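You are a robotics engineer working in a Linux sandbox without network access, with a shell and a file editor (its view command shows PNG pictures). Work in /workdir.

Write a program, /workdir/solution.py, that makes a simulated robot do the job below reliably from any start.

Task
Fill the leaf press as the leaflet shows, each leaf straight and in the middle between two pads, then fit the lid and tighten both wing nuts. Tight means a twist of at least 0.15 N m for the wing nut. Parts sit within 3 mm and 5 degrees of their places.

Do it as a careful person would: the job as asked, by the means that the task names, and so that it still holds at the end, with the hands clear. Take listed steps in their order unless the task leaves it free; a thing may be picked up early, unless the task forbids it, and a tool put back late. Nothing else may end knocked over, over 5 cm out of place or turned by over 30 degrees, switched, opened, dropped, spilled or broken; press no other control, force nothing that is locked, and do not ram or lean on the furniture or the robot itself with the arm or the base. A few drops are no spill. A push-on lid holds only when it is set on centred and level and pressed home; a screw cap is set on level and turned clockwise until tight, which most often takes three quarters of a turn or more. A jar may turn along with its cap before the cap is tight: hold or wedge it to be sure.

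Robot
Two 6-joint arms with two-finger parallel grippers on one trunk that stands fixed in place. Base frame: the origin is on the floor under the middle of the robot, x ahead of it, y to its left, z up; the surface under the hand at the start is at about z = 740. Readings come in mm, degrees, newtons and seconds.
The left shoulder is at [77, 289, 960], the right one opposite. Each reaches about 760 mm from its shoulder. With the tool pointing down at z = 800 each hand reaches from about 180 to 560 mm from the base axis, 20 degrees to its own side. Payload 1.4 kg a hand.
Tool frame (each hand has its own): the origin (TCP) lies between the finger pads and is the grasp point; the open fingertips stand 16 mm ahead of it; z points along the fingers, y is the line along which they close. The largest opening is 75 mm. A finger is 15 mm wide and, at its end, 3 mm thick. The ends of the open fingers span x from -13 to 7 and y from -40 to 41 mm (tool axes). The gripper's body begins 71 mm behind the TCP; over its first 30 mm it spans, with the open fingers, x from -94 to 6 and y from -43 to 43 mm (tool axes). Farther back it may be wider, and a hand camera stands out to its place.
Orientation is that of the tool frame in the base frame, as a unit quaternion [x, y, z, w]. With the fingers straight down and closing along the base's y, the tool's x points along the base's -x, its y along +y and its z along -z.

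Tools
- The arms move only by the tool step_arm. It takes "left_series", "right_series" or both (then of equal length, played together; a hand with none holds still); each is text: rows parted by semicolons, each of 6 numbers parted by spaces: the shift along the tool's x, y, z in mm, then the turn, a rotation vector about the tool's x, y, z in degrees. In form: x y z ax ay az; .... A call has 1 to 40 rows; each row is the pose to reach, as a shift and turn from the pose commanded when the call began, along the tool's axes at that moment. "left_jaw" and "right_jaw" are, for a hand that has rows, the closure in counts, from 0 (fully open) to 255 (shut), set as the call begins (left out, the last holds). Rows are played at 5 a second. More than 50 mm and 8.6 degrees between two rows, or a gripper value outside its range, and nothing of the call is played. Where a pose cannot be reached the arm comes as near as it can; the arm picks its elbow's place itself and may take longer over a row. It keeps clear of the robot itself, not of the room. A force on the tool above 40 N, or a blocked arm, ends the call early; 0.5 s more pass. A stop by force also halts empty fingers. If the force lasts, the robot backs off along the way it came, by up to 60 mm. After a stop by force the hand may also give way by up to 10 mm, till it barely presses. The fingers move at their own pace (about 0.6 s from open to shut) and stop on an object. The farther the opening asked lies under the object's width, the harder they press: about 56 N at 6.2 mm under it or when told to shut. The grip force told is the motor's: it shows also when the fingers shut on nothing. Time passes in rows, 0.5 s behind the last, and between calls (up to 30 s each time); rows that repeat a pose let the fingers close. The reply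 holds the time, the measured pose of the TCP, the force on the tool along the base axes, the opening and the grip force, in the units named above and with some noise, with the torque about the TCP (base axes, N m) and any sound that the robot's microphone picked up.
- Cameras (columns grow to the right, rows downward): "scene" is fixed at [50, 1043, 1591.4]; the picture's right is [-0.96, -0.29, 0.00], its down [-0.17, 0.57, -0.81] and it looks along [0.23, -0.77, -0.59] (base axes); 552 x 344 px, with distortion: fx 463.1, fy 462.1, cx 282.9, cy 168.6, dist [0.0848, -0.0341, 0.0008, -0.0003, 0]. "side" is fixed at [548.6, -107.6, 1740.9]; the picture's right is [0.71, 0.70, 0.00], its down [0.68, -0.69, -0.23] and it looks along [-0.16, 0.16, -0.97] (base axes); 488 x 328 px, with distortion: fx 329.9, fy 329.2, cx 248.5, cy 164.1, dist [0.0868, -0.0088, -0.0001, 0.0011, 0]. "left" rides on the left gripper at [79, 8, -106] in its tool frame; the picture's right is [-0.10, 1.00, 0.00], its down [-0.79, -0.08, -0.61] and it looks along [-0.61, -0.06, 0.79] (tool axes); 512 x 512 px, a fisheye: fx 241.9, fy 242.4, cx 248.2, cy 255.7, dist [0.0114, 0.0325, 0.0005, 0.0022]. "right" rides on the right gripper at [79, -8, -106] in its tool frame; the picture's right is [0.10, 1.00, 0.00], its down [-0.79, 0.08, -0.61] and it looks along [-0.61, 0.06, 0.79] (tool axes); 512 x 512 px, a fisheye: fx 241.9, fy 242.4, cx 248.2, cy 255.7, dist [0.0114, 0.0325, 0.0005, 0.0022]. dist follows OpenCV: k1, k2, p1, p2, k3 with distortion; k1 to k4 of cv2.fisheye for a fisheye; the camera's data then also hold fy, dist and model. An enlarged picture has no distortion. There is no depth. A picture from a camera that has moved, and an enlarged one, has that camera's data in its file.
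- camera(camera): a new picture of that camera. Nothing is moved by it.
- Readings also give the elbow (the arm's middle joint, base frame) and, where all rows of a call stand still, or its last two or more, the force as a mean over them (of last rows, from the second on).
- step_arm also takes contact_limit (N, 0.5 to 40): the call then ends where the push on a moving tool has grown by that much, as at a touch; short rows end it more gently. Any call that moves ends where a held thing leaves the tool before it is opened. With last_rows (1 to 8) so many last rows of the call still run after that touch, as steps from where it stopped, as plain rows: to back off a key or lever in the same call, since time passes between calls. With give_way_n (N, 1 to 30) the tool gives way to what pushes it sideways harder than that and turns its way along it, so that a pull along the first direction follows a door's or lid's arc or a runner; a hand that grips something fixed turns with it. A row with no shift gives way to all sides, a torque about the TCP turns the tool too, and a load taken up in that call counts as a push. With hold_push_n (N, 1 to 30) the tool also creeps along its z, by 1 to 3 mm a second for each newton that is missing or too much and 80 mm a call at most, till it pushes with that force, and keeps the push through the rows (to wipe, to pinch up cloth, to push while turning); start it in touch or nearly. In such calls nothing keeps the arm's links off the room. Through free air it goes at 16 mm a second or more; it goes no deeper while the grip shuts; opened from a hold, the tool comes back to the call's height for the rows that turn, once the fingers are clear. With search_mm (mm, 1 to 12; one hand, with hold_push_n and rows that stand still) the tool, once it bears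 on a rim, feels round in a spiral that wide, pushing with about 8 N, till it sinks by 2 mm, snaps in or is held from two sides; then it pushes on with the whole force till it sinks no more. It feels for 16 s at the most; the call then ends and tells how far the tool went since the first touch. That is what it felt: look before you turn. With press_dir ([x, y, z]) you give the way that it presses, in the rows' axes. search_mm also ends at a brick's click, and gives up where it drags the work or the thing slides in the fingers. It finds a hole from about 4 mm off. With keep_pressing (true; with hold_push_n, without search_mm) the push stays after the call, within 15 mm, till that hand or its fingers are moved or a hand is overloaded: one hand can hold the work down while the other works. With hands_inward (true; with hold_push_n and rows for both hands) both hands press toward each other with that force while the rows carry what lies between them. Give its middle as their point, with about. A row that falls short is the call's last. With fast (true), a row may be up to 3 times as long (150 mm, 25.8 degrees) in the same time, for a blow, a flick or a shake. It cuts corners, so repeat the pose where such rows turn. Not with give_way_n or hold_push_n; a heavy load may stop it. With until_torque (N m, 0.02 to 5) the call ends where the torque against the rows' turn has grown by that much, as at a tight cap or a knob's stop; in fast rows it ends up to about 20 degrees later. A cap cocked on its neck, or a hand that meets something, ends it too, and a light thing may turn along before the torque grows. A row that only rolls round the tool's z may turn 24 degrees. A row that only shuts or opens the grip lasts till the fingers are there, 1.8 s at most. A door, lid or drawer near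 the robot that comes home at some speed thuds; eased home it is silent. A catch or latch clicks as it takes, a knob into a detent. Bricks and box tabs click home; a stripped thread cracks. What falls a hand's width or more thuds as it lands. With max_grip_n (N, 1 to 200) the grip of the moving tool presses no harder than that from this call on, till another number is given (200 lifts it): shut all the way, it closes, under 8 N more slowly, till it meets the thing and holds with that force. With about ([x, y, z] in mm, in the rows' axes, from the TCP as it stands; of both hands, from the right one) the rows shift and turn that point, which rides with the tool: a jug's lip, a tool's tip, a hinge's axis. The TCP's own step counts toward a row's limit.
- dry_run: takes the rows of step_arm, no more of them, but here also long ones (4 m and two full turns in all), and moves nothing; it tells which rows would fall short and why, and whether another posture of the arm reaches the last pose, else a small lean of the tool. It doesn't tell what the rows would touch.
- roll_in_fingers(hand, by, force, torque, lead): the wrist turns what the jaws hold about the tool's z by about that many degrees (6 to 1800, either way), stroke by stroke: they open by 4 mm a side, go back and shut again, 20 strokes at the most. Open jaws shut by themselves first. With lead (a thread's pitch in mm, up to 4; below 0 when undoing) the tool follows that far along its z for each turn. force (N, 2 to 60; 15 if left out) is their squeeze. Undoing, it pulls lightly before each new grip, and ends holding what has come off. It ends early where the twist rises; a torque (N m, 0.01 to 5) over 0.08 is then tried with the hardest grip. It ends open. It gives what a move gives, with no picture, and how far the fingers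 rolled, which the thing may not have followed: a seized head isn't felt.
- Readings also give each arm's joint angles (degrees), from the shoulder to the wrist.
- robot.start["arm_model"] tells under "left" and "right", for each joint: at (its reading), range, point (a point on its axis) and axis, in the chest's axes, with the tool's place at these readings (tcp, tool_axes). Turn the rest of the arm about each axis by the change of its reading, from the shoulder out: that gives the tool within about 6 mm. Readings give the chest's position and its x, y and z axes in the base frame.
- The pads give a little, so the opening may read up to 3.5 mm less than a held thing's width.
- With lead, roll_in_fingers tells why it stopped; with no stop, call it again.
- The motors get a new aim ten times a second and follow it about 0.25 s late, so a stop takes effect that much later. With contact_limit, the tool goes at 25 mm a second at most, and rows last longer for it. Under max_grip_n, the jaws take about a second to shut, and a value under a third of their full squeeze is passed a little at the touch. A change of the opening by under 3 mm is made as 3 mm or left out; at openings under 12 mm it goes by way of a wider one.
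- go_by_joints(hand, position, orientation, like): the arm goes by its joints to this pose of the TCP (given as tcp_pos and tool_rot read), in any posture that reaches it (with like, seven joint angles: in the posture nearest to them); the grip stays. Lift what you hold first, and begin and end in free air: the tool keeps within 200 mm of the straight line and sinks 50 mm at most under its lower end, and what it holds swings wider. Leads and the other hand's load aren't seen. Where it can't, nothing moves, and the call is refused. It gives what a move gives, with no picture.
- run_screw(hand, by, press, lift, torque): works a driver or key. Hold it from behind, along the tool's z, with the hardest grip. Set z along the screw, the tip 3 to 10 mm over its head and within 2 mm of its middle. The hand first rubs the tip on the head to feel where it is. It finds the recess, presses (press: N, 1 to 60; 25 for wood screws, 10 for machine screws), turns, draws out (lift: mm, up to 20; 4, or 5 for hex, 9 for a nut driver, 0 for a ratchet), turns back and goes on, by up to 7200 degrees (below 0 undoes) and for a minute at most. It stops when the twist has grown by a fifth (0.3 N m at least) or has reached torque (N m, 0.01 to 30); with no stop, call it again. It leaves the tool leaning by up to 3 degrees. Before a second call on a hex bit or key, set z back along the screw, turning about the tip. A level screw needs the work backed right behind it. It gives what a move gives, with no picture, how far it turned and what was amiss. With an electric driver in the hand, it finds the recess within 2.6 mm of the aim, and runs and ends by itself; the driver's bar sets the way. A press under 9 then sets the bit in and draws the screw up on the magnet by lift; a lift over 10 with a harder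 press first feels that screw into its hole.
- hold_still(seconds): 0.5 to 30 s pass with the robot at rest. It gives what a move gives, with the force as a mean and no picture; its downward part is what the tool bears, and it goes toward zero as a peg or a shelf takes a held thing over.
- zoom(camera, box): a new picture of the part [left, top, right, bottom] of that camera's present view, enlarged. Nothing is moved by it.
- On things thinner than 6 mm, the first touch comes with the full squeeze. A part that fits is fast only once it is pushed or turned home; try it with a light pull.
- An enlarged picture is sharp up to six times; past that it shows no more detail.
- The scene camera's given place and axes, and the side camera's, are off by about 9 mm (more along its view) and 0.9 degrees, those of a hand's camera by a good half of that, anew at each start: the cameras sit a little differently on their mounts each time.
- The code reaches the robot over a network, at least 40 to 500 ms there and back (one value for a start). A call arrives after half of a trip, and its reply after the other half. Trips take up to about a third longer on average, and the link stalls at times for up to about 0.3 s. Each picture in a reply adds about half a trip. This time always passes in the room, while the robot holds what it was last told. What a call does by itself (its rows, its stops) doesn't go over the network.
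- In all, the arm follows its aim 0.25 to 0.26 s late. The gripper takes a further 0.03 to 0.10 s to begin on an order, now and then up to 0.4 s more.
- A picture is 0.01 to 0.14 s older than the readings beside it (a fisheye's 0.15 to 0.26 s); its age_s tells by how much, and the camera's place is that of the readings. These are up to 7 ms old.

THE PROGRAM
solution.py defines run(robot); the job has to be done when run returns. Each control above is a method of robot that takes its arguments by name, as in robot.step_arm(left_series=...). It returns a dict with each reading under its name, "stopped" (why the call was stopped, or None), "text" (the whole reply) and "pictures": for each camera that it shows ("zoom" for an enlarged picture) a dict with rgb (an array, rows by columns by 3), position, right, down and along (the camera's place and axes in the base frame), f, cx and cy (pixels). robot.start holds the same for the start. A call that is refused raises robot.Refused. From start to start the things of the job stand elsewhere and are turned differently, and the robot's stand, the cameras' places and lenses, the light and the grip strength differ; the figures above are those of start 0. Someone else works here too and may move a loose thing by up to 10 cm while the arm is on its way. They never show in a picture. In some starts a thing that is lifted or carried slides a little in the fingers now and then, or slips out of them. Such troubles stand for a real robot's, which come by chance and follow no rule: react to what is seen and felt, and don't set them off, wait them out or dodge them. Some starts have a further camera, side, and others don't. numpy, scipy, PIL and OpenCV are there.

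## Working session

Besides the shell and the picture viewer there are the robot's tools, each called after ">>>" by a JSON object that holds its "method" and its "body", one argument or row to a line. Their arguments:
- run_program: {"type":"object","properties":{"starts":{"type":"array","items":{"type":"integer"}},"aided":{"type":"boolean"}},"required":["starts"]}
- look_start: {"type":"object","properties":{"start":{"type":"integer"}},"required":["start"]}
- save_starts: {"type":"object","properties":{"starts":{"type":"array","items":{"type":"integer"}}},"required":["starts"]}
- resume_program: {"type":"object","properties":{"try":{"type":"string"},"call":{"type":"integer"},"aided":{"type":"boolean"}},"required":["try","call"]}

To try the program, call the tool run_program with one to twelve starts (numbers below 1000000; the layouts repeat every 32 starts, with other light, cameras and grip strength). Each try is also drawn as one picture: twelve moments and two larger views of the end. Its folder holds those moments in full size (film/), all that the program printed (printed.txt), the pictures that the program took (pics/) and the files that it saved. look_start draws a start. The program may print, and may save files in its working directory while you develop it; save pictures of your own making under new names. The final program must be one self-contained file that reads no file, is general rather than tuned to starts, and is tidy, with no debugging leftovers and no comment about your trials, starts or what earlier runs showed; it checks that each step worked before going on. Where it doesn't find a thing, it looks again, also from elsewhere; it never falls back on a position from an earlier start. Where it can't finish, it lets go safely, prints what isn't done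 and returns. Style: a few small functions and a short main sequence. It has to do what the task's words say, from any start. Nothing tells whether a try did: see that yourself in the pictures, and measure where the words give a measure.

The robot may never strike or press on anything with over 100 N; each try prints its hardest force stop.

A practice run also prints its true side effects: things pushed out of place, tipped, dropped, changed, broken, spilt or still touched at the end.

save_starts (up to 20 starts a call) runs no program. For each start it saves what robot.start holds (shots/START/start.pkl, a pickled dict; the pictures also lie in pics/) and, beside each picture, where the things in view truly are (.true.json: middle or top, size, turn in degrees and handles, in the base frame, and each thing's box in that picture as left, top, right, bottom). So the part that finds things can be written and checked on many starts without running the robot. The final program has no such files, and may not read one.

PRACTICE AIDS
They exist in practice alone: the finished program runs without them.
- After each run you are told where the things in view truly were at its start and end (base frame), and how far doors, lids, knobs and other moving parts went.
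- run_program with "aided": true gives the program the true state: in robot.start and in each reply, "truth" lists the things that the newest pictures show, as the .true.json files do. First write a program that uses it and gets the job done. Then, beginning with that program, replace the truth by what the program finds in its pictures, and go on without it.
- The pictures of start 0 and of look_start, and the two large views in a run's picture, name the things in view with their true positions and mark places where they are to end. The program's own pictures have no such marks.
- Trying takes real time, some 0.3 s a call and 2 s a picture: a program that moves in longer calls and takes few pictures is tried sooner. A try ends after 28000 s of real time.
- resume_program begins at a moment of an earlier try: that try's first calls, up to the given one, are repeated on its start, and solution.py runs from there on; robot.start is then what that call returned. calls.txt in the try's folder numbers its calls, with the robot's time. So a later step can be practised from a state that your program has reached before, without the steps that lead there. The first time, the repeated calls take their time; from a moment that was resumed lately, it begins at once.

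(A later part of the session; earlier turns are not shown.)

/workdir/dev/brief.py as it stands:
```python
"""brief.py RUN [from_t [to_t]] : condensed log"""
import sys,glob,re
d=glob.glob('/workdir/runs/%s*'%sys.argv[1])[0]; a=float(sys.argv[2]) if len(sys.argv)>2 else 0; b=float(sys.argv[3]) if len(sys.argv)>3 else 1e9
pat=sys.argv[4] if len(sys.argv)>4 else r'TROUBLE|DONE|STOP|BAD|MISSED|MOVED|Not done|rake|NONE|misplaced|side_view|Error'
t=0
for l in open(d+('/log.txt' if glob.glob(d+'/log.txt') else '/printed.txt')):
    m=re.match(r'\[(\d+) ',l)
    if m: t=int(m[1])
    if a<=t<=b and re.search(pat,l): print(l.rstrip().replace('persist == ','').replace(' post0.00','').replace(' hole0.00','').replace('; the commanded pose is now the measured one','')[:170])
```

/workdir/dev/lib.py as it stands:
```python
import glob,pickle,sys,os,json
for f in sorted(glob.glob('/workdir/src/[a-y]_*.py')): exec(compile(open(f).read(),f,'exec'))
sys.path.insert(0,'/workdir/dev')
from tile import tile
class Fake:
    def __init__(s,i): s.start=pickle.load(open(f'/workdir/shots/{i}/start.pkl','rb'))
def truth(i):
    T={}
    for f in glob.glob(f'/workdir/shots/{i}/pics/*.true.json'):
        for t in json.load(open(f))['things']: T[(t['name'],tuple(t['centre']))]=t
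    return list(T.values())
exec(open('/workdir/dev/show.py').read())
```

```bash
cd /workdir; cat runs/031_*/log.txt | cut -c1-420
```

```text
[0 p0] right 14 q [-22.1   5.9 109.9  64.2  90.1  -7.3] cmd-meas [-0.2 -0.5  0.1] dq [-0.31 -0.22  0.17 -0.19 -0.31 -0.15] miss 0.0 ["right joints allow a turn about the tool's z of: [130.0, -110.0]"]
[4 p0] left 13 q [ 16.7  23.  107.3  49.9  89.6  16.3] cmd-meas [-1.2 -0.3 -3.2] dq [ 0.15  0.31  0.39 -0.44  0.2   0.51] miss 0.0 ["left joints allow a turn about the tool's z of: [140.0, -100.0]"]
[7 p0]    there err [-0.3  0.1  0.5] [0.3 0.2 0.2]
[7 p0] left 9 q [ 16.7  23.  107.5  49.5  90.4  17.1] cmd-meas [-1.5 -1.3 -2.3] dq [ 0.25  0.29  0.22 -0.23 -0.17 -0.21] miss 0.0 ["left joints allow a turn about the tool's z of: [140.0, -100.0]"]
[10 p0] left 9 q [ 16.8  23.2 107.6  49.4  90.   16.8] cmd-meas [-1.  -0.9 -0.9] dq [ 0.26  0.12  0.1  -0.05  0.05 -0.11] miss 0.0 ["left joints allow a turn about the tool's z of: [140.0, -100.0]"]
[12 p0]    settled err [-0.3  0.3 -1.8] [ 0.   0.1 -0.2]
[12 p0] fail the left hand cannot reach its aim
[12 p0] fail the left hand cannot reach its aim
[12 p0] left 13 q [ 31.9  21.4 123.   35.6  90.   92. ] cmd-meas [-1.   0.7 -2.5] dq [ 0.03  0.34  0.2  -0.3   0.1  -0.11] miss 0.0 ["left joints allow a turn about the tool's z of: [220.0, -20.0]"]
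[16 p0]    there err [ 0.  -0.2  1.2] [ 0.  -0.  -0.3]
[16 p0] left 9 q [ 31.6  21.8 123.2  35.4  90.2  91.4] cmd-meas [-0.1 -0.6 -1.4] dq [ 0.28  0.17  0.07 -0.31  0.34  0.24] miss 0.0 ["left joints allow a turn about the tool's z of: [220.0, -20.0]"]
[19 p0] left 9 q [ 31.7  21.7 123.   35.3  90.1  91.1] cmd-meas [-1.1 -0.6 -2. ] dq [ 0.37  0.21  0.2  -0.27  0.32  0.63] miss 0.0 ["left joints allow a turn about the tool's z of: [220.0, -20.0]"]
[22 p0]    settled err [ 0.9  1.1 -0.1] [ 0.1 -0.1  0.4]
[22 p0] left 3 q [ 31.5  15.8 118.5  45.6  90.1  91.3] cmd-meas [ 1.9 -0.7  3. ] dq [ 0.1  -0.57 -0.1   0.03  0.32  0.53] miss 0.0 ["left joints allow a turn about the tool's z of: [220.0, -20.0]"]
[23 p0] left 25 q [ 23.2  72.7  32.9  44.2  49.6 -50.2] cmd-meas [ -5.4   2.2 -11.5] dq [-0.04  0.86  0.34  0.65 -0.24 -0.14] miss 0.0 ["left joints allow a turn about the tool's z of: [60.0, -10.0]"]
[29 p0]    there err [ 5.1 -2.5  9.2] [-1.2 -0.7  1. ]
[29 p0] left 9 q [ 23.5  74.   33.8  45.8  49.5 -50.5] cmd-meas [-0.6 -2.  -1.2] dq [ 0.21  0.44 -0.65  0.2   0.11  0.24] miss 0.0 ["left joints allow a turn about the tool's z of: [60.0, -10.0]"]
[32 p0] left 10 q [ 23.4  74.3  32.2  46.2  49.2 -50.7] cmd-meas [-1.2 -1.4 -1.7] dq [ 0.23 -0.03  0.35 -0.31  0.35  0.48] miss 0.0 ["left joints allow a turn about the tool's z of: [60.0, -10.0]"]
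[35 p0]    settled err [-2.4  0.6 -4.8] [ 0.7  0.3 -0.3]
[35 p0] left 2 q [ 23.2  76.7  20.1  56.9  49.2 -50.4] cmd-meas [ 3.1 -0.5  5.9] dq [ 0.02 -1.23  1.37 -1.27  0.37  0.12] miss 0.0 ["left joints allow a turn about the tool's z of: [60.0, 0.0]"]
[36 p0] left 18 q [ 57.8  62.6  60.8  27.8 129.2  46.9] cmd-meas [ 4.5 -8.5  5.2] dq [ 0.12  0.86 -2.39  0.02  0.18  0.14] miss 0.0 ["left joints allow a turn about the tool's z of: [170.0, -70.0]"]
[40 p0]    there err [-4.   8.8 -6.6] [-1.3  0.8  0.9]
[40 p0] left 10 q [ 57.8  63.1  57.2  27.1 128.7  46.7] cmd-meas [-1.9 -0.6 -5.3] dq [ 0.19  0.74 -0.4   0.17 -0.02 -0.19] miss 0.0 ["left joints allow a turn about the tool's z of: [170.0, -70.0]"]
[43 p0] left 9 q [ 57.9  63.4  58.1  27.1 129.1  46.7] cmd-meas [-2.  -1.2 -2.6] dq [ 0.17  0.36 -0.29  0.19 -0.27 -0.23] miss 0.0 ["left joints allow a turn about the tool's z of: [170.0, -70.0]"]
[46 p0]    settled err [ 2.9 -3.5  2.4] [ 0.3 -0.5 -0.5]
[46 p0] left 3 q [ 57.8  59.9  52.9  35.7 128.8  46.6] cmd-meas [1.7 0.3 5.4] dq [-0.14 -0.49 -0.12  0.15  0.04 -0.06] miss 0.0 ["left joints allow a turn about the tool's z of: [170.0, -70.0]"]
[48 p0] left 17 q [ 23.3  72.6  29.9  45.3  49.2 -50.3] cmd-meas [-11.5   5.2 -30.1] dq [-0.02  2.07  1.22  0.98 -0.04 -0.25] miss 0.0 ["left joints allow a turn about the tool's z of: [60.0, -10.0]"]
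[52 p0] fail the left arm was stopped on its way: the arm fell short
[52 p0] left 10 q [ 23.5  74.6  35.4  45.7  49.5 -50.6] cmd-meas [-2.1 -2.3 -4. ] dq [ 0.24  0.79 -0.73  0.34 -0.18 -0.04] miss 0.0 ["left joints allow a turn about the tool's z of: [60.0, -10.0]"]
[55 p0] fail the left arm was stopped: None
[55 p0] left 3 q [ 23.5  74.6  24.5  57.8  49.5 -50.5] cmd-meas [ 3.1 -4.   9.3] dq [ 0.2   2.26 -6.35  2.98 -0.16 -0.21] miss 0.1 ["left joints allow a turn about the tool's z of: [60.0, 0.0]"]
[57 p0] left 19 q [-21.7   6.1 111.2  64.3  90.3  -6.7] cmd-meas [4.3 3.6 6.9] dq [-0.41 -0.41 -1.41  0.51 -0.04 -0.07] miss 0.0 ["left joints allow a turn about the tool's z of: [110.0, -130.0]"]
[61 p0]    there err [-6.2 -5.2 -5.5] [-0.1  1.6  0.2]
[61 p0] left 10 q [-22.4   6.  108.1  64.5  89.7  -7.3] cmd-meas [-0.7 -0.2 -2. ] dq [ 0.18  0.23  0.26 -0.13  0.23 -0.29] miss 0.0 ["left joints allow a turn about the tool's z of: [110.0, -130.0]"]
[64 p0] left 9 q [-22.3   6.1 109.   64.3  89.7  -7.5] cmd-meas [-0.5 -0.4 -1.2] dq [ 0.3   0.16  0.15 -0.06  0.39 -0.04] miss 0.0 ["left joints allow a turn about the tool's z of: [110.0, -130.0]"]
[67 p0]    settled err [3.1 1.9 2.3] [ 0.2 -0.7  0. ]
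[67 p0] left 13 q [-10.6  51.   69.7  29.2  90.1  -0.7] cmd-meas [-0.1 -3.1 -5.5] dq [ 0.31  0.58  0.11 -0.33  0.08  0.3 ] miss 0.0 ["left joints allow a turn about the tool's z of: [120.0, -120.0]"]
[70 p0]    there err [-1.2  3.4  2.8] [-0.4 -0.1 -0. ]
[70 p0] left 9 q [-10.3  51.7  69.6  29.   89.5  -0.5] cmd-meas [ 0.5 -1.7 -2.4] dq [ 0.25  0.25  0.12 -0.36  0.29  0.29] miss 0.0 ["left joints allow a turn about the tool's z of: [120.0, -120.0]"]
[73 p0] left 9 q [-10.3  51.4  69.7  28.6  89.8  -0.3] cmd-meas [-0.9 -1.7 -3.6] dq [0.19 0.35 0.06 0.01 0.15 0.09] miss 0.0 ["left joints allow a turn about the tool's z of: [120.0, -120.0]"]
[76 p0]    settled err [ 1.1 -0.7 -0.4] [ 0.  -0.2 -0.1]
[76 p0] left 2 q [-10.5  50.4  66.1  34.   89.8  -0.2] cmd-meas [1.8 0.9 8. ] dq [-0.03 -0.99  0.3  -0.36  0.14  0.08] miss 0.0 ["left joints allow a turn about the tool's z of: [120.0, -120.0]"]
[77 p0] left 6 q [-7.1 53.7 72.1  9.4 91.8  1.9] cmd-meas [-0.7 -0.5 -4.2] dq [ 0.11  0.38  0.16 -0.28  0.28  0.14] miss 0.0 ["left joints allow a turn about the tool's z of: [120.0, -110.0]"]
[79 p0]    there err [-0.6  0.2  0.3] [0.1 0.2 0. ]
[79 p0] left 9 q [-7.1 53.8 71.9  9.4 91.9  1.8] cmd-meas [-0.6 -2.4 -5.2] dq [ 0.19  0.4   0.37 -0.56 -0.02  0.36] miss 0.0 ["left joints allow a turn about the tool's z of: [120.0, -110.0]"]
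[82 p0] left 9 q [-7.  53.9 72.   9.  92.2  2.1] cmd-meas [-1.1 -2.5 -4.5] dq [ 0.14  0.3   0.32 -0.3  -0.27  0.12] miss 0.0 ["left joints allow a turn about the tool's z of: [120.0, -110.0]"]
[85 p0]    settled err [ 0.5  0.5 -0.2] [-0.2 -0.1 -0.1]
[85 p0] left 2 q [-7.3 51.9 70.  13.  92.1  2.2] cmd-meas [0.7 0.1 6.8] dq [-0.06 -0.67 -0.13  0.34 -0.2   0.08] miss 0.0 ["left joints allow a turn about the tool's z of: [120.0, -110.0]"]
[86 p0] left 14 q [-22.4   6.  109.8  64.4  89.8  -7.4] cmd-meas [-1.2 -0.3  0.2] dq [-0.04 -0.3   0.29 -0.02 -0.05 -0.2 ] miss 0.0 ["left joints allow a turn about the tool's z of: [110.0, -130.0]"]
[90 p0]    there err [-0.6 -0.6  0.1] [0.2 0.1 0.1]
[90 p0] left 9 q [-22.    6.1 109.7  64.1  90.2  -7.2] cmd-meas [-0.1 -1.5 -2.5] dq [ 0.12  0.29  0.32 -0.27 -0.24  0.14] miss 0.0 ["left joints allow a turn about the tool's z of: [110.0, -130.0]"]
[93 p0] left 9 q [-22.1   6.1 109.9  64.   90.   -7.5] cmd-meas [ 0.4 -1.8 -1.4] dq [ 0.24  0.24  0.09 -0.08 -0.15  0.44] miss 0.0 ["left joints allow a turn about the tool's z of: [110.0, -130.0]"]
[95 p0]    settled err [-0.1  0.5 -1.3] [-0.   0.   0.3]
[95 p0] left hand would fall short: row 2 (row 2: joint 2 at its end (1 is at the shoulder); short by 320.0 mm and 0.0 degrees; no clear posture reaches the last pose from here)
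```

```bash
cd /workdir; python3 dev/brief.py 027_start0 940 1400 'fit_stack|TROUBLE|DONE|sight_press|has_nut' | head -50; python3 dev/brief.py 027_start8 1110 1400 '.' | grep -v "  T " | head -40
```

```text
[944 p159] sight_press right (296.8 93.2 741.9 y90.2 t0.0) top(295.6 92.1 745.4 y89.8 t0.4) s0.98 bolts 0.78 tip1.00 off[-1.1  1.2  3.7 -0.4]
[944 p160] DONE add_layer lid call 481 cpu 45
[981 p166] sight_press left (296.7 94.0 740.6 y89.5 t0.0) top(294.4 95.2 741.8 y89.7 t1.7) s1.00 bolts 0.68 tip1.00 off[0.9 2.  2.3 0.2]
[1011 p168] sight_press left (297.3 94.9 742.0 y89.4 t0.0) top(297.8 94.6 741.9 y89.4 t3.0) s0.95 bolts 0.79 tip0.85 off[-0.3 -0.6 -0.2  0. ]
[1011 p169] has_nut left 66.0 True
[1107 p178] sight_press left (297.7 92.2 742.0 y89.2 t0.0) top(296.8 91.4 743.9 y89.2 t1.1) s0.93 bolts 0.40 tip0.93 off[-0.8  1.   2.   0.1]
[1131 p180] sight_press left (294.8 88.5 742.0 y91.0 t0.0) top(299.8 93.6 745.3 y89.9 t2.4) s0.97 bolts 0.80 tip0.94 off[ 4.5 -3.3  2.2  0.1]
[1136 p182] sight_press left (296.6 88.7 742.0 y89.3 t0.0) top(298.7 93.2 744.0 y89.5 t0.7) s0.96 bolts 0.80 tip0.76 off[ 4.4 -2.   2.   0.2]
[1136 p183] has_nut left -66.0 True
[1136 p184] DONE add_nuts  call 572 cpu 53
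[1151 p186] sight_press right (296.4 93.0 742.0 y89.9 t0.0) top(297.6 92.6 746.0 y89.9 t1.5) s0.96
[1160 p188] sight_press right (296.4 92.9 742.0 y89.9 t0.0) top(297.6 92.4 746.2 y89.9 t1.6) s0.97
[1168 p190] sight_press right (296.0 93.2 742.0 y89.9 t0.0) top(297.4 92.6 746.1 y89.9 t1.9) s0.97
[1168 p190] TROUBLE in steady : the press cannot be held
[1181 p192] sight_press right (296.2 93.2 742.0 y89.8 t0.0) top(297.5 92.6 746.3 y89.8 t1.8) s0.97
[1190 p194] sight_press right (295.6 92.7 742.0 y89.8 t0.0) top(296.9 92.0 745.4 y89.8 t1.8) s0.97
[1198 p196] sight_press right (296.1 93.0 742.0 y89.9 t0.0) top(297.4 92.4 745.7 y89.9 t1.6) s0.97
[1198 p196] TROUBLE in steady : the press cannot be held
[1110 p191] sight_press left (373.4 -1.0 741.8 y89.2 t0.0) top(373.6 1.7 745.8 y88.8 t0.6) s1.00 bolts 0.75 tip0.90 off[ 2.7 -0.2  4.1 -0.4]
[1110 p191] misplaced lid OK [ 1.89 -0.33  1.57  0.1   0.07 -0.41] s1.00 r0.07 hole0.25
[1110 p192] DONE add_layer lid call 599 cpu 61
[1114 p194] sight_nut left [569.62  57.98] -> (578.4 61.4 751.2 y-66.5 t115.8)
[1120 p195] sight_nut left [570.17  57.79] -> (577.7 61.8 748.3 y-66.0 t116.3)
[1128 p195] grip_nut left rel0 tilt35 w7.6
[1144 p196] sight_nut left [433.66 164.35] -> (432.7 162.5 752.0 y23.1 t115.7)
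[1155 p197] sight_nut right [436.13 154.15] -> (433.9 161.6 753.2 y23.3 t116.7)
[1167 p197] grip_nut right rel89 tilt47 w36.9
[1186 p198] sight_nut right [ 426.27 -269.07] -> (430.4 -277.9 743.6 y17.6 t1.8)
[1190 p199] sight_nut right [ 430.68 -277.86] -> (429.8 -278.0 742.8 y18.0 t1.8)
[1199 p199] grip_nut right rel0 tilt0 w13.9
[1199 p200] measure_load [ 1.91  0.12 -0.57  0.49 -0.28 -0.22] w13.9 s1.00 r0.06
[1208 p201] sight_press right (373.4 1.1 741.7 y88.9 t0.0) top(374.9 -0.1 744.5 y88.8 t1.1) s0.99 bolts 0.91 tip0.88 off[-1.1 -1.5  2.9 -0.1]
[1208 p202] measure_load [-0.28 -0.12  0.27 -0.26  0.14 -0.13] w13.9 s1.00 r0.07
[1224 p202] turn_about right -184 yaw-55 F[ 0.2 -0.8  2.3] M[ 0.03  0.04 -0.02] w13.9
[1228 p203] sight_press right (373.7 0.9 741.7 y89.0 t0.0) top(373.4 1.1 742.8 y88.8 t0.4) s0.99 bolts 0.82 tip1.00 off[ 0.3  0.3  1.3 -0.2]
[1228 p204] TROUBLE in sight_upright_nut : a wing nut is not on its bolt
[1233 p205] sight_press right (372.9 0.2 742.0 y88.8 t0.0) top(373.0 -0.4 743.8 y88.8 t0.7) s0.99 bolts 0.00 tip0.00 off[-0.6 -0.1  1.8  0. ]
[1233 p206] TROUBLE in sight_upright_nut : a wing nut is not on its bolt
[1238 p207] sight_press right (373.7 1.3 741.8 y88.9 t0.0) top(375.7 0.2 745.4 y89.1 t2.5) s0.99 bolts 0.88 tip0.82 off[-1.  -2.   3.7  0.1]
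[1238 p208] TROUBLE in sight_upright_nut : a wing nut is not on its bolt
[1238 p208] has_nut right -66.0 False
[1238 p208] TROUBLE in add_nuts : a wing nut did not stay on its bolt
[1238 p208] Trying again, because a wing nut did not stay on its bolt.
[1252 p210] sight_nut left [ 600.98 -114.58] -> None
[1252 p211] sight_nut left [ 646.   -160.38] -> None
[1252 p212] sight_nut left [654.38  49.46] -> (652.2 50.8 741.8 y56.9 t1.1)
[1259 p213] sight_nut left [652.12  50.96] -> (651.8 50.2 736.3 y56.5 t1.7)
[1271 p213] grip_nut left rel-90 tilt47 w37.8
[1286 p214] sight_nut left [476.85 172.33] -> (476.7 173.7 740.7 y113.0 t0.6)
[1290 p215] sight_nut left [476.79 173.74] -> (476.1 174.3 740.4 y113.3 t1.1)
[1297 p215] grip_nut left rel-180 tilt0 w14.0
[1297 p216] measure_load [-0.67  0.01  1.7   0.14  0.65  0.05] w14.0 s1.00 r0.08
[1306 p217] sight_press left (373.6 2.5 741.8 y89.5 t0.0) top(373.9 3.3 743.1 y88.8 t0.9) s1.00 bolts 0.70 tip0.94 off[ 0.7 -0.4  1.4 -0.7]
[1306 p218] measure_load [ 0.35  0.05  0.51  0.19 -0.11  0.05] w14.0 s1.00 r0.09
[1324 p218] turn_about left -184 yaw-128 F[ 0.7 -1.2  3.1] M[0.03 0.19 0.01] w14.0
[1330 p219] sight_press left (374.4 0.7 743.5 y89.1 t0.0) top(375.9 3.5 744.2 y88.9 t2.3) s1.00 bolts 0.71 tip0.79 off[ 2.3 -1.3 -0.5 -0.2]
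[1330 p220] sight_upright_nut left (377.3 68.9 798.3 y52.8 t0.0) off [1.9 2.2 0.6] s0.97
[1330 p220] has_nut left 66.0 True
```

```bash
cd /workdir && python3 dev/fits.py 027_start0 185 187 189 197 180 182 && cp view/t.png view/t1.png && python3 dev/fits.py 027_start8 201 202 203 204 206 208; grep -A3 "p192\] persist\|p160\] persist" runs/027_start8/log.txt | head -3 | cut -c1-400; python3 dev/brief.py 027_start8 1330 1900 'sight_nut|grip_nut|has_nut|TROUBLE|DONE' | head -30
```

```text
[1110 p192] persist == DONE add_layer lid call 599 cpu 61
[1114 p194] sight_nut left [569.62  57.98] -> (578.4 61.4 751.2 y-66.5 t115.8)
[1120 p195] sight_nut left [570.17  57.79] -> (577.7 61.8 748.3 y-66.0 t116.3)
[1330 p220] has_nut left 66.0 True
[1334 p222] sight_nut left [ 341.81 -167.43] -> None
[1334 p223] sight_nut left [ 580.72 -118.94] -> None
[1334 p224] sight_nut left [ 633.53 -108.  ] -> None
[1334 p225] sight_nut left [ 646.21 -160.42] -> None
[1343 p227] sight_nut left [445.39 -78.05] -> (437.5 -77.2 751.2 y118.5 t116.3)
[1353 p228] sight_nut right [445.39 -72.95] -> (434.7 -80.5 752.4 y119.2 t115.6)
[1370 p228] grip_nut right rel-180 tilt0 w13.3
[1384 p229] sight_nut right [458.92 -82.15] -> (459.5 -82.8 751.9 y168.9 t115.9)
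[1394 p230] sight_nut left [461.17 -73.98] -> (461.2 -78.9 749.5 y168.6 t116.2)
[1407 p230] grip_nut left rel90 tilt47 w37.4
[1430 p231] sight_nut right [455.89 -47.23] -> (457.8 -43.2 741.9 y151.1 t1.1)
[1434 p232] sight_nut right [457.99 -43.17] -> (456.8 -40.9 741.5 y150.8 t1.3)
[1441 p232] grip_nut right rel-180 tilt0 w13.9
[1475 p237] has_nut right -66.0 True
[1475 p238] DONE add_nuts  call 771 cpu 89
[1668 p262] DONE screw_down  call 854 cpu 93
```

View /workdir/view/t1.png

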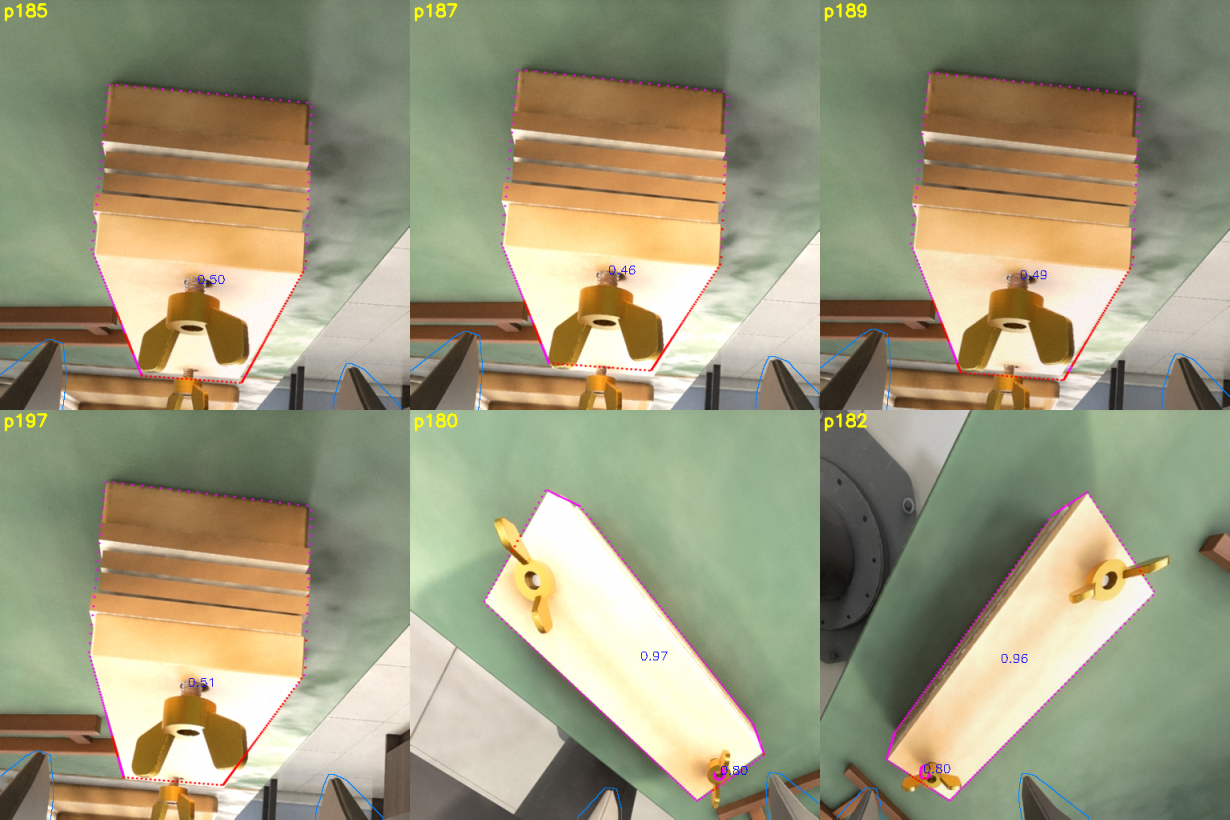

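View /workdir/view/t.png

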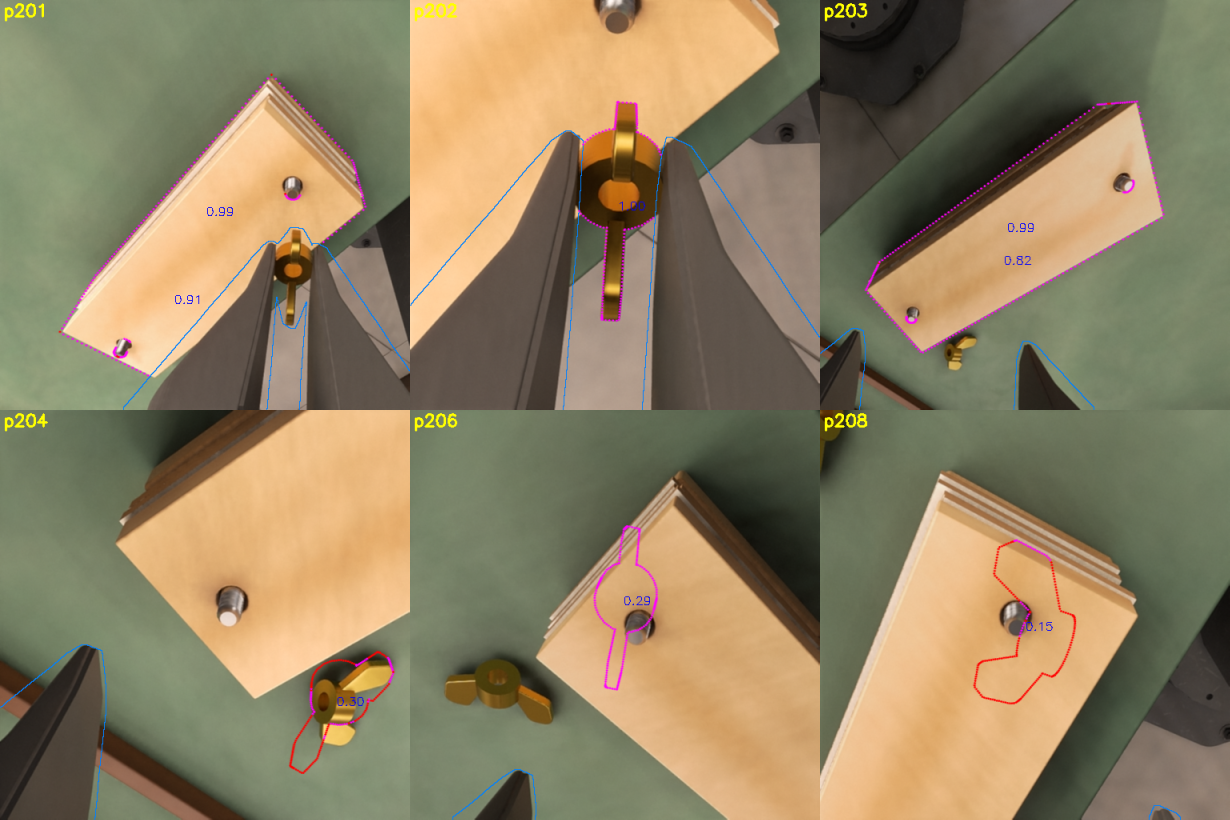

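```bash
cd /workdir && for r in runs/02[2-7]_*; do grep -h -A6 "turn_about .* -184" $r/log.txt 2>/dev/null | grep "turn_about .* -184\|has_nut\|sight_upright_nut" | cut -c1-130 | sed "s|^|${r#runs/} |"; done | head -80
```

```text
025_start1 [848 p136] turn_about left -184 yaw-123 F[-1.   0.7  7.6] M[-0.05  0.09  0.06] w13.9
025_start1 [854 p138] sight_upright_nut left (283.3 164.1 796.2 y58.4 t0.0) off [-0.1 -0.5 -0.4] s0.95
025_start1 [854 p138] has_nut left 66.0 True
025_start1 [916 p145] turn_about left -184 yaw-142 F[-0.5  0.3  2.3] M[ 0.   -0.11  0.07] w14.1
025_start1 [922 p147] sight_upright_nut left (284.6 32.7 800.6 y38.8 t0.0) off [3.3 6.  4.4] s0.99
025_start1 [927 p149] sight_upright_nut left (282.9 32.0 799.2 y38.1 t0.0) off [-4.4 -0.7  3. ] s0.99
025_start1 [927 p149] has_nut left -66.0 True
025_start1 [963 p152] turn_about left -184 yaw-125 F[ 1.9 -0.2  0.7] M[-0.02  0.07  0.01] w13.9
025_start1 [968 p153] sight_upright_nut left (283.1 164.3 794.7 y55.6 t0.0) off [ 1.6 -0.5 -2.1] s0.94
025_start1 [986 p154] sight_upright_nut left (283.4 164.9 794.5 y-124.8 t0.0) off [ 0.1  0.3 -1.7] s0.99
025_start10 [780 p144] turn_about left -184 yaw-129 F[1.6 0.1 0.8] M[-0.06 -0.04  0.03] w13.9
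025_start10 [785 p146] sight_upright_nut left (317.9 103.1 797.8 y52.6 t0.0) off [-0.8 -3.  -0.4] s0.98
025_start10 [785 p146] has_nut left 66.0 True
025_start10 [863 p154] turn_about left -184 yaw-146 F[-0.8 -0.7  1.7] M[-0.1  -0.06  0.01] w13.9
025_start10 [867 p156] sight_upright_nut left (295.8 -25.6 801.0 y33.6 t0.0) off [4.3 5.6 4.8] s0.99
025_start10 [871 p158] sight_upright_nut left (294.6 -26.9 799.4 y33.1 t0.0) off [-4.6 -0.2  3.2] s0.99
025_start10 [871 p158] has_nut left -66.0 True
025_start10 [906 p161] turn_about left -184 yaw-131 F[ 1.3 -0.7 -0.7] M[-0.03  0.01  0.01] w13.9
025_start10 [911 p162] sight_upright_nut left (315.5 104.2 796.7 y-130.3 t0.0) off [-0.4 -0.7 -1.9] s0.99
025_start10 [926 p163] sight_upright_nut left (315.9 104.6 796.3 y49.5 t0.0) off [-0.1 -0.5 -1.2] s0.98
025_start6 [1009 p160] turn_about left -184 yaw-122 F[ 0.1 -0.5  3.8] M[-0.06  0.    0.03] w13.8
025_start6 [1015 p162] sight_upright_nut left (321.7 147.4 797.0 y58.8 t0.0) off [-0.8  0.3  0.8] s0.93
025_start6 [1015 p162] has_nut left 66.0 True
025_start6 [1104 p174] turn_about left -184 yaw-139 F[-0.2 -0.6  1.2] M[-0.11 -0.06  0.02] w13.8
025_start6 [1110 p176] sight_upright_nut left (321.9 14.0 799.6 y45.8 t0.0) off [-4.  -0.4  3.4] s0.98
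025_start6 [1110 p176] has_nut left -66.0 True
025_start6 [1157 p181] turn_about left -184 yaw-124 F[ 1.  -0.2  0.2] M[-0.02  0.11  0.07] w13.8
025_start6 [1162 p182] sight_upright_nut left (322.1 146.0 795.7 y-123.6 t0.0) off [ 1.4 -1.3 -1.8] s0.96
025_start6 [1179 p183] sight_upright_nut left (322.4 146.0 795.2 y57.6 t0.0) off [ 1.6 -1.2 -0.8] s0.94
025_start6 [1365 p193] turn_about left -184 yaw39 F[0.4 0.7 0.6] M[-0.08 -0.06  0.03] w13.0
025_start6 [1393 p195] sight_upright_nut right (322.5 14.6 797.9 y44.2 t0.0) off [0.4 3.4 1.7] s0.99
025_start8 [983 p183] turn_about left -184 yaw-128 F[0.6 0.5 2.3] M[-0.07 -0.04  0.07] w14.0
025_start8 [989 p185] sight_upright_nut left (365.7 78.5 797.7 y52.6 t0.0) off [3.2 2.2 2.3] s0.99
025_start8 [989 p185] has_nut left 66.0 True
025_start8 [1064 p197] turn_about left -184 yaw-141 F[0.8 0.2 1.5] M[-0.03 -0.04  0.02] w14.0
025_start8 [1069 p199] sight_upright_nut left (367.8 -52.5 801.1 y39.9 t0.0) off [4.1 5.6 4.9] s0.98
025_start8 [1074 p201] sight_upright_nut left (366.6 -54.2 800.0 y39.7 t0.0) off [-4.6  0.2  3.8] s0.99
025_start8 [1074 p201] has_nut left -66.0 True
026_start10 [907 p7] turn_about left -184 yaw-131 F[ 0.3  0.5 -0.5] M[-0.08 -0.04  0.03] w13.9
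026_start10 [912 p9] sight_upright_nut left (313.9 103.7 796.7 y-129.9 t0.0) off [-0.5 -1.  -1.6] s0.97
027_start0 [1006 p167] turn_about left -184 yaw-122 F[-0.7 -0.3  4.1] M[0.03 0.05 0.02] w14.0
027_start0 [1011 p169] sight_upright_nut left (298.2 160.7 797.2 y57.9 t0.0) off [ 0.2 -0.3  0.9] s0.95
027_start0 [1011 p169] has_nut left 66.0 True
027_start0 [1126 p179] turn_about left -184 yaw-141 F[-0.1  0.1  2.1] M[0.05 0.07 0.01] w14.0
027_start0 [1131 p181] sight_upright_nut left (299.3 28.7 800.4 y40.0 t0.0) off [3.3 6.2 4.2] s0.98
027_start0 [1136 p183] sight_upright_nut left (298.1 27.6 799.5 y39.2 t0.0) off [2.3 4.8 3.3] s0.98
027_start0 [1136 p183] has_nut left -66.0 True
027_start20 [864 p145] turn_about left -184 yaw-117 F[-0.8 -0.3  3.7] M[-0.04 -0.06  0.04] w14.0
027_start20 [870 p147] sight_upright_nut left (322.4 177.6 797.6 y64.2 t0.0) off [0.3 0.2 1.1] s0.95
027_start20 [870 p147] has_nut left 66.0 True
027_start20 [987 p160] turn_about left -184 yaw-138 F[0.2 0.2 3.8] M[-0.04 -0.05  0.04] w14.0
027_start20 [993 p162] sight_upright_nut left (299.8 47.3 799.9 y43.2 t0.0) off [3.9 6.  3.7] s0.99
027_start20 [998 p164] sight_upright_nut left (298.2 47.3 799.1 y42.8 t0.0) off [-3.4  5.4  2.9] s0.99
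027_start20 [998 p164] has_nut left -66.0 True
027_start20 [1038 p169] turn_about left -184 yaw-118 F[ 0.3  0.1 -0.6] M[ 0.01 -0.02  0.05] w13.8
027_start20 [1044 p171] sight_upright_nut left (322.9 177.2 797.0 y-118.1 t0.0) off [-0.  -1.7 -1.4] s0.97
027_start8 [1224 p202] turn_about right -184 yaw-55 F[ 0.2 -0.8  2.3] M[ 0.03  0.04 -0.02] w13.9
027_start8 [1228 p204] TROUBLE in sight_upright_nut : a wing nut is not on its bolt
027_start8 [1233 p206] TROUBLE in sight_upright_nut : a wing nut is not on its bolt
027_start8 [1238 p208] TROUBLE in sight_upright_nut : a wing nut is not on its bolt
027_start8 [1324 p218] turn_about left -184 yaw-128 F[ 0.7 -1.2  3.1] M[0.03 0.19 0.01] w14.0
027_start8 [1330 p220] sight_upright_nut left (377.3 68.9 798.3 y52.8 t0.0) off [1.9 2.2 0.6] s0.97
027_start8 [1330 p220] has_nut left 66.0 True
027_start8 [1469 p235] turn_about right -184 yaw-54 F[ 0.8 -0.1  1.6] M[-0.07  0.05  0.05] w14.0
027_start8 [1475 p237] sight_upright_nut right (370.6 -62.1 799.6 y126.0 t0.0) off [-4.4  5.3  3.4] s1.00
027_start8 [1475 p237] has_nut right -66.0 True
```

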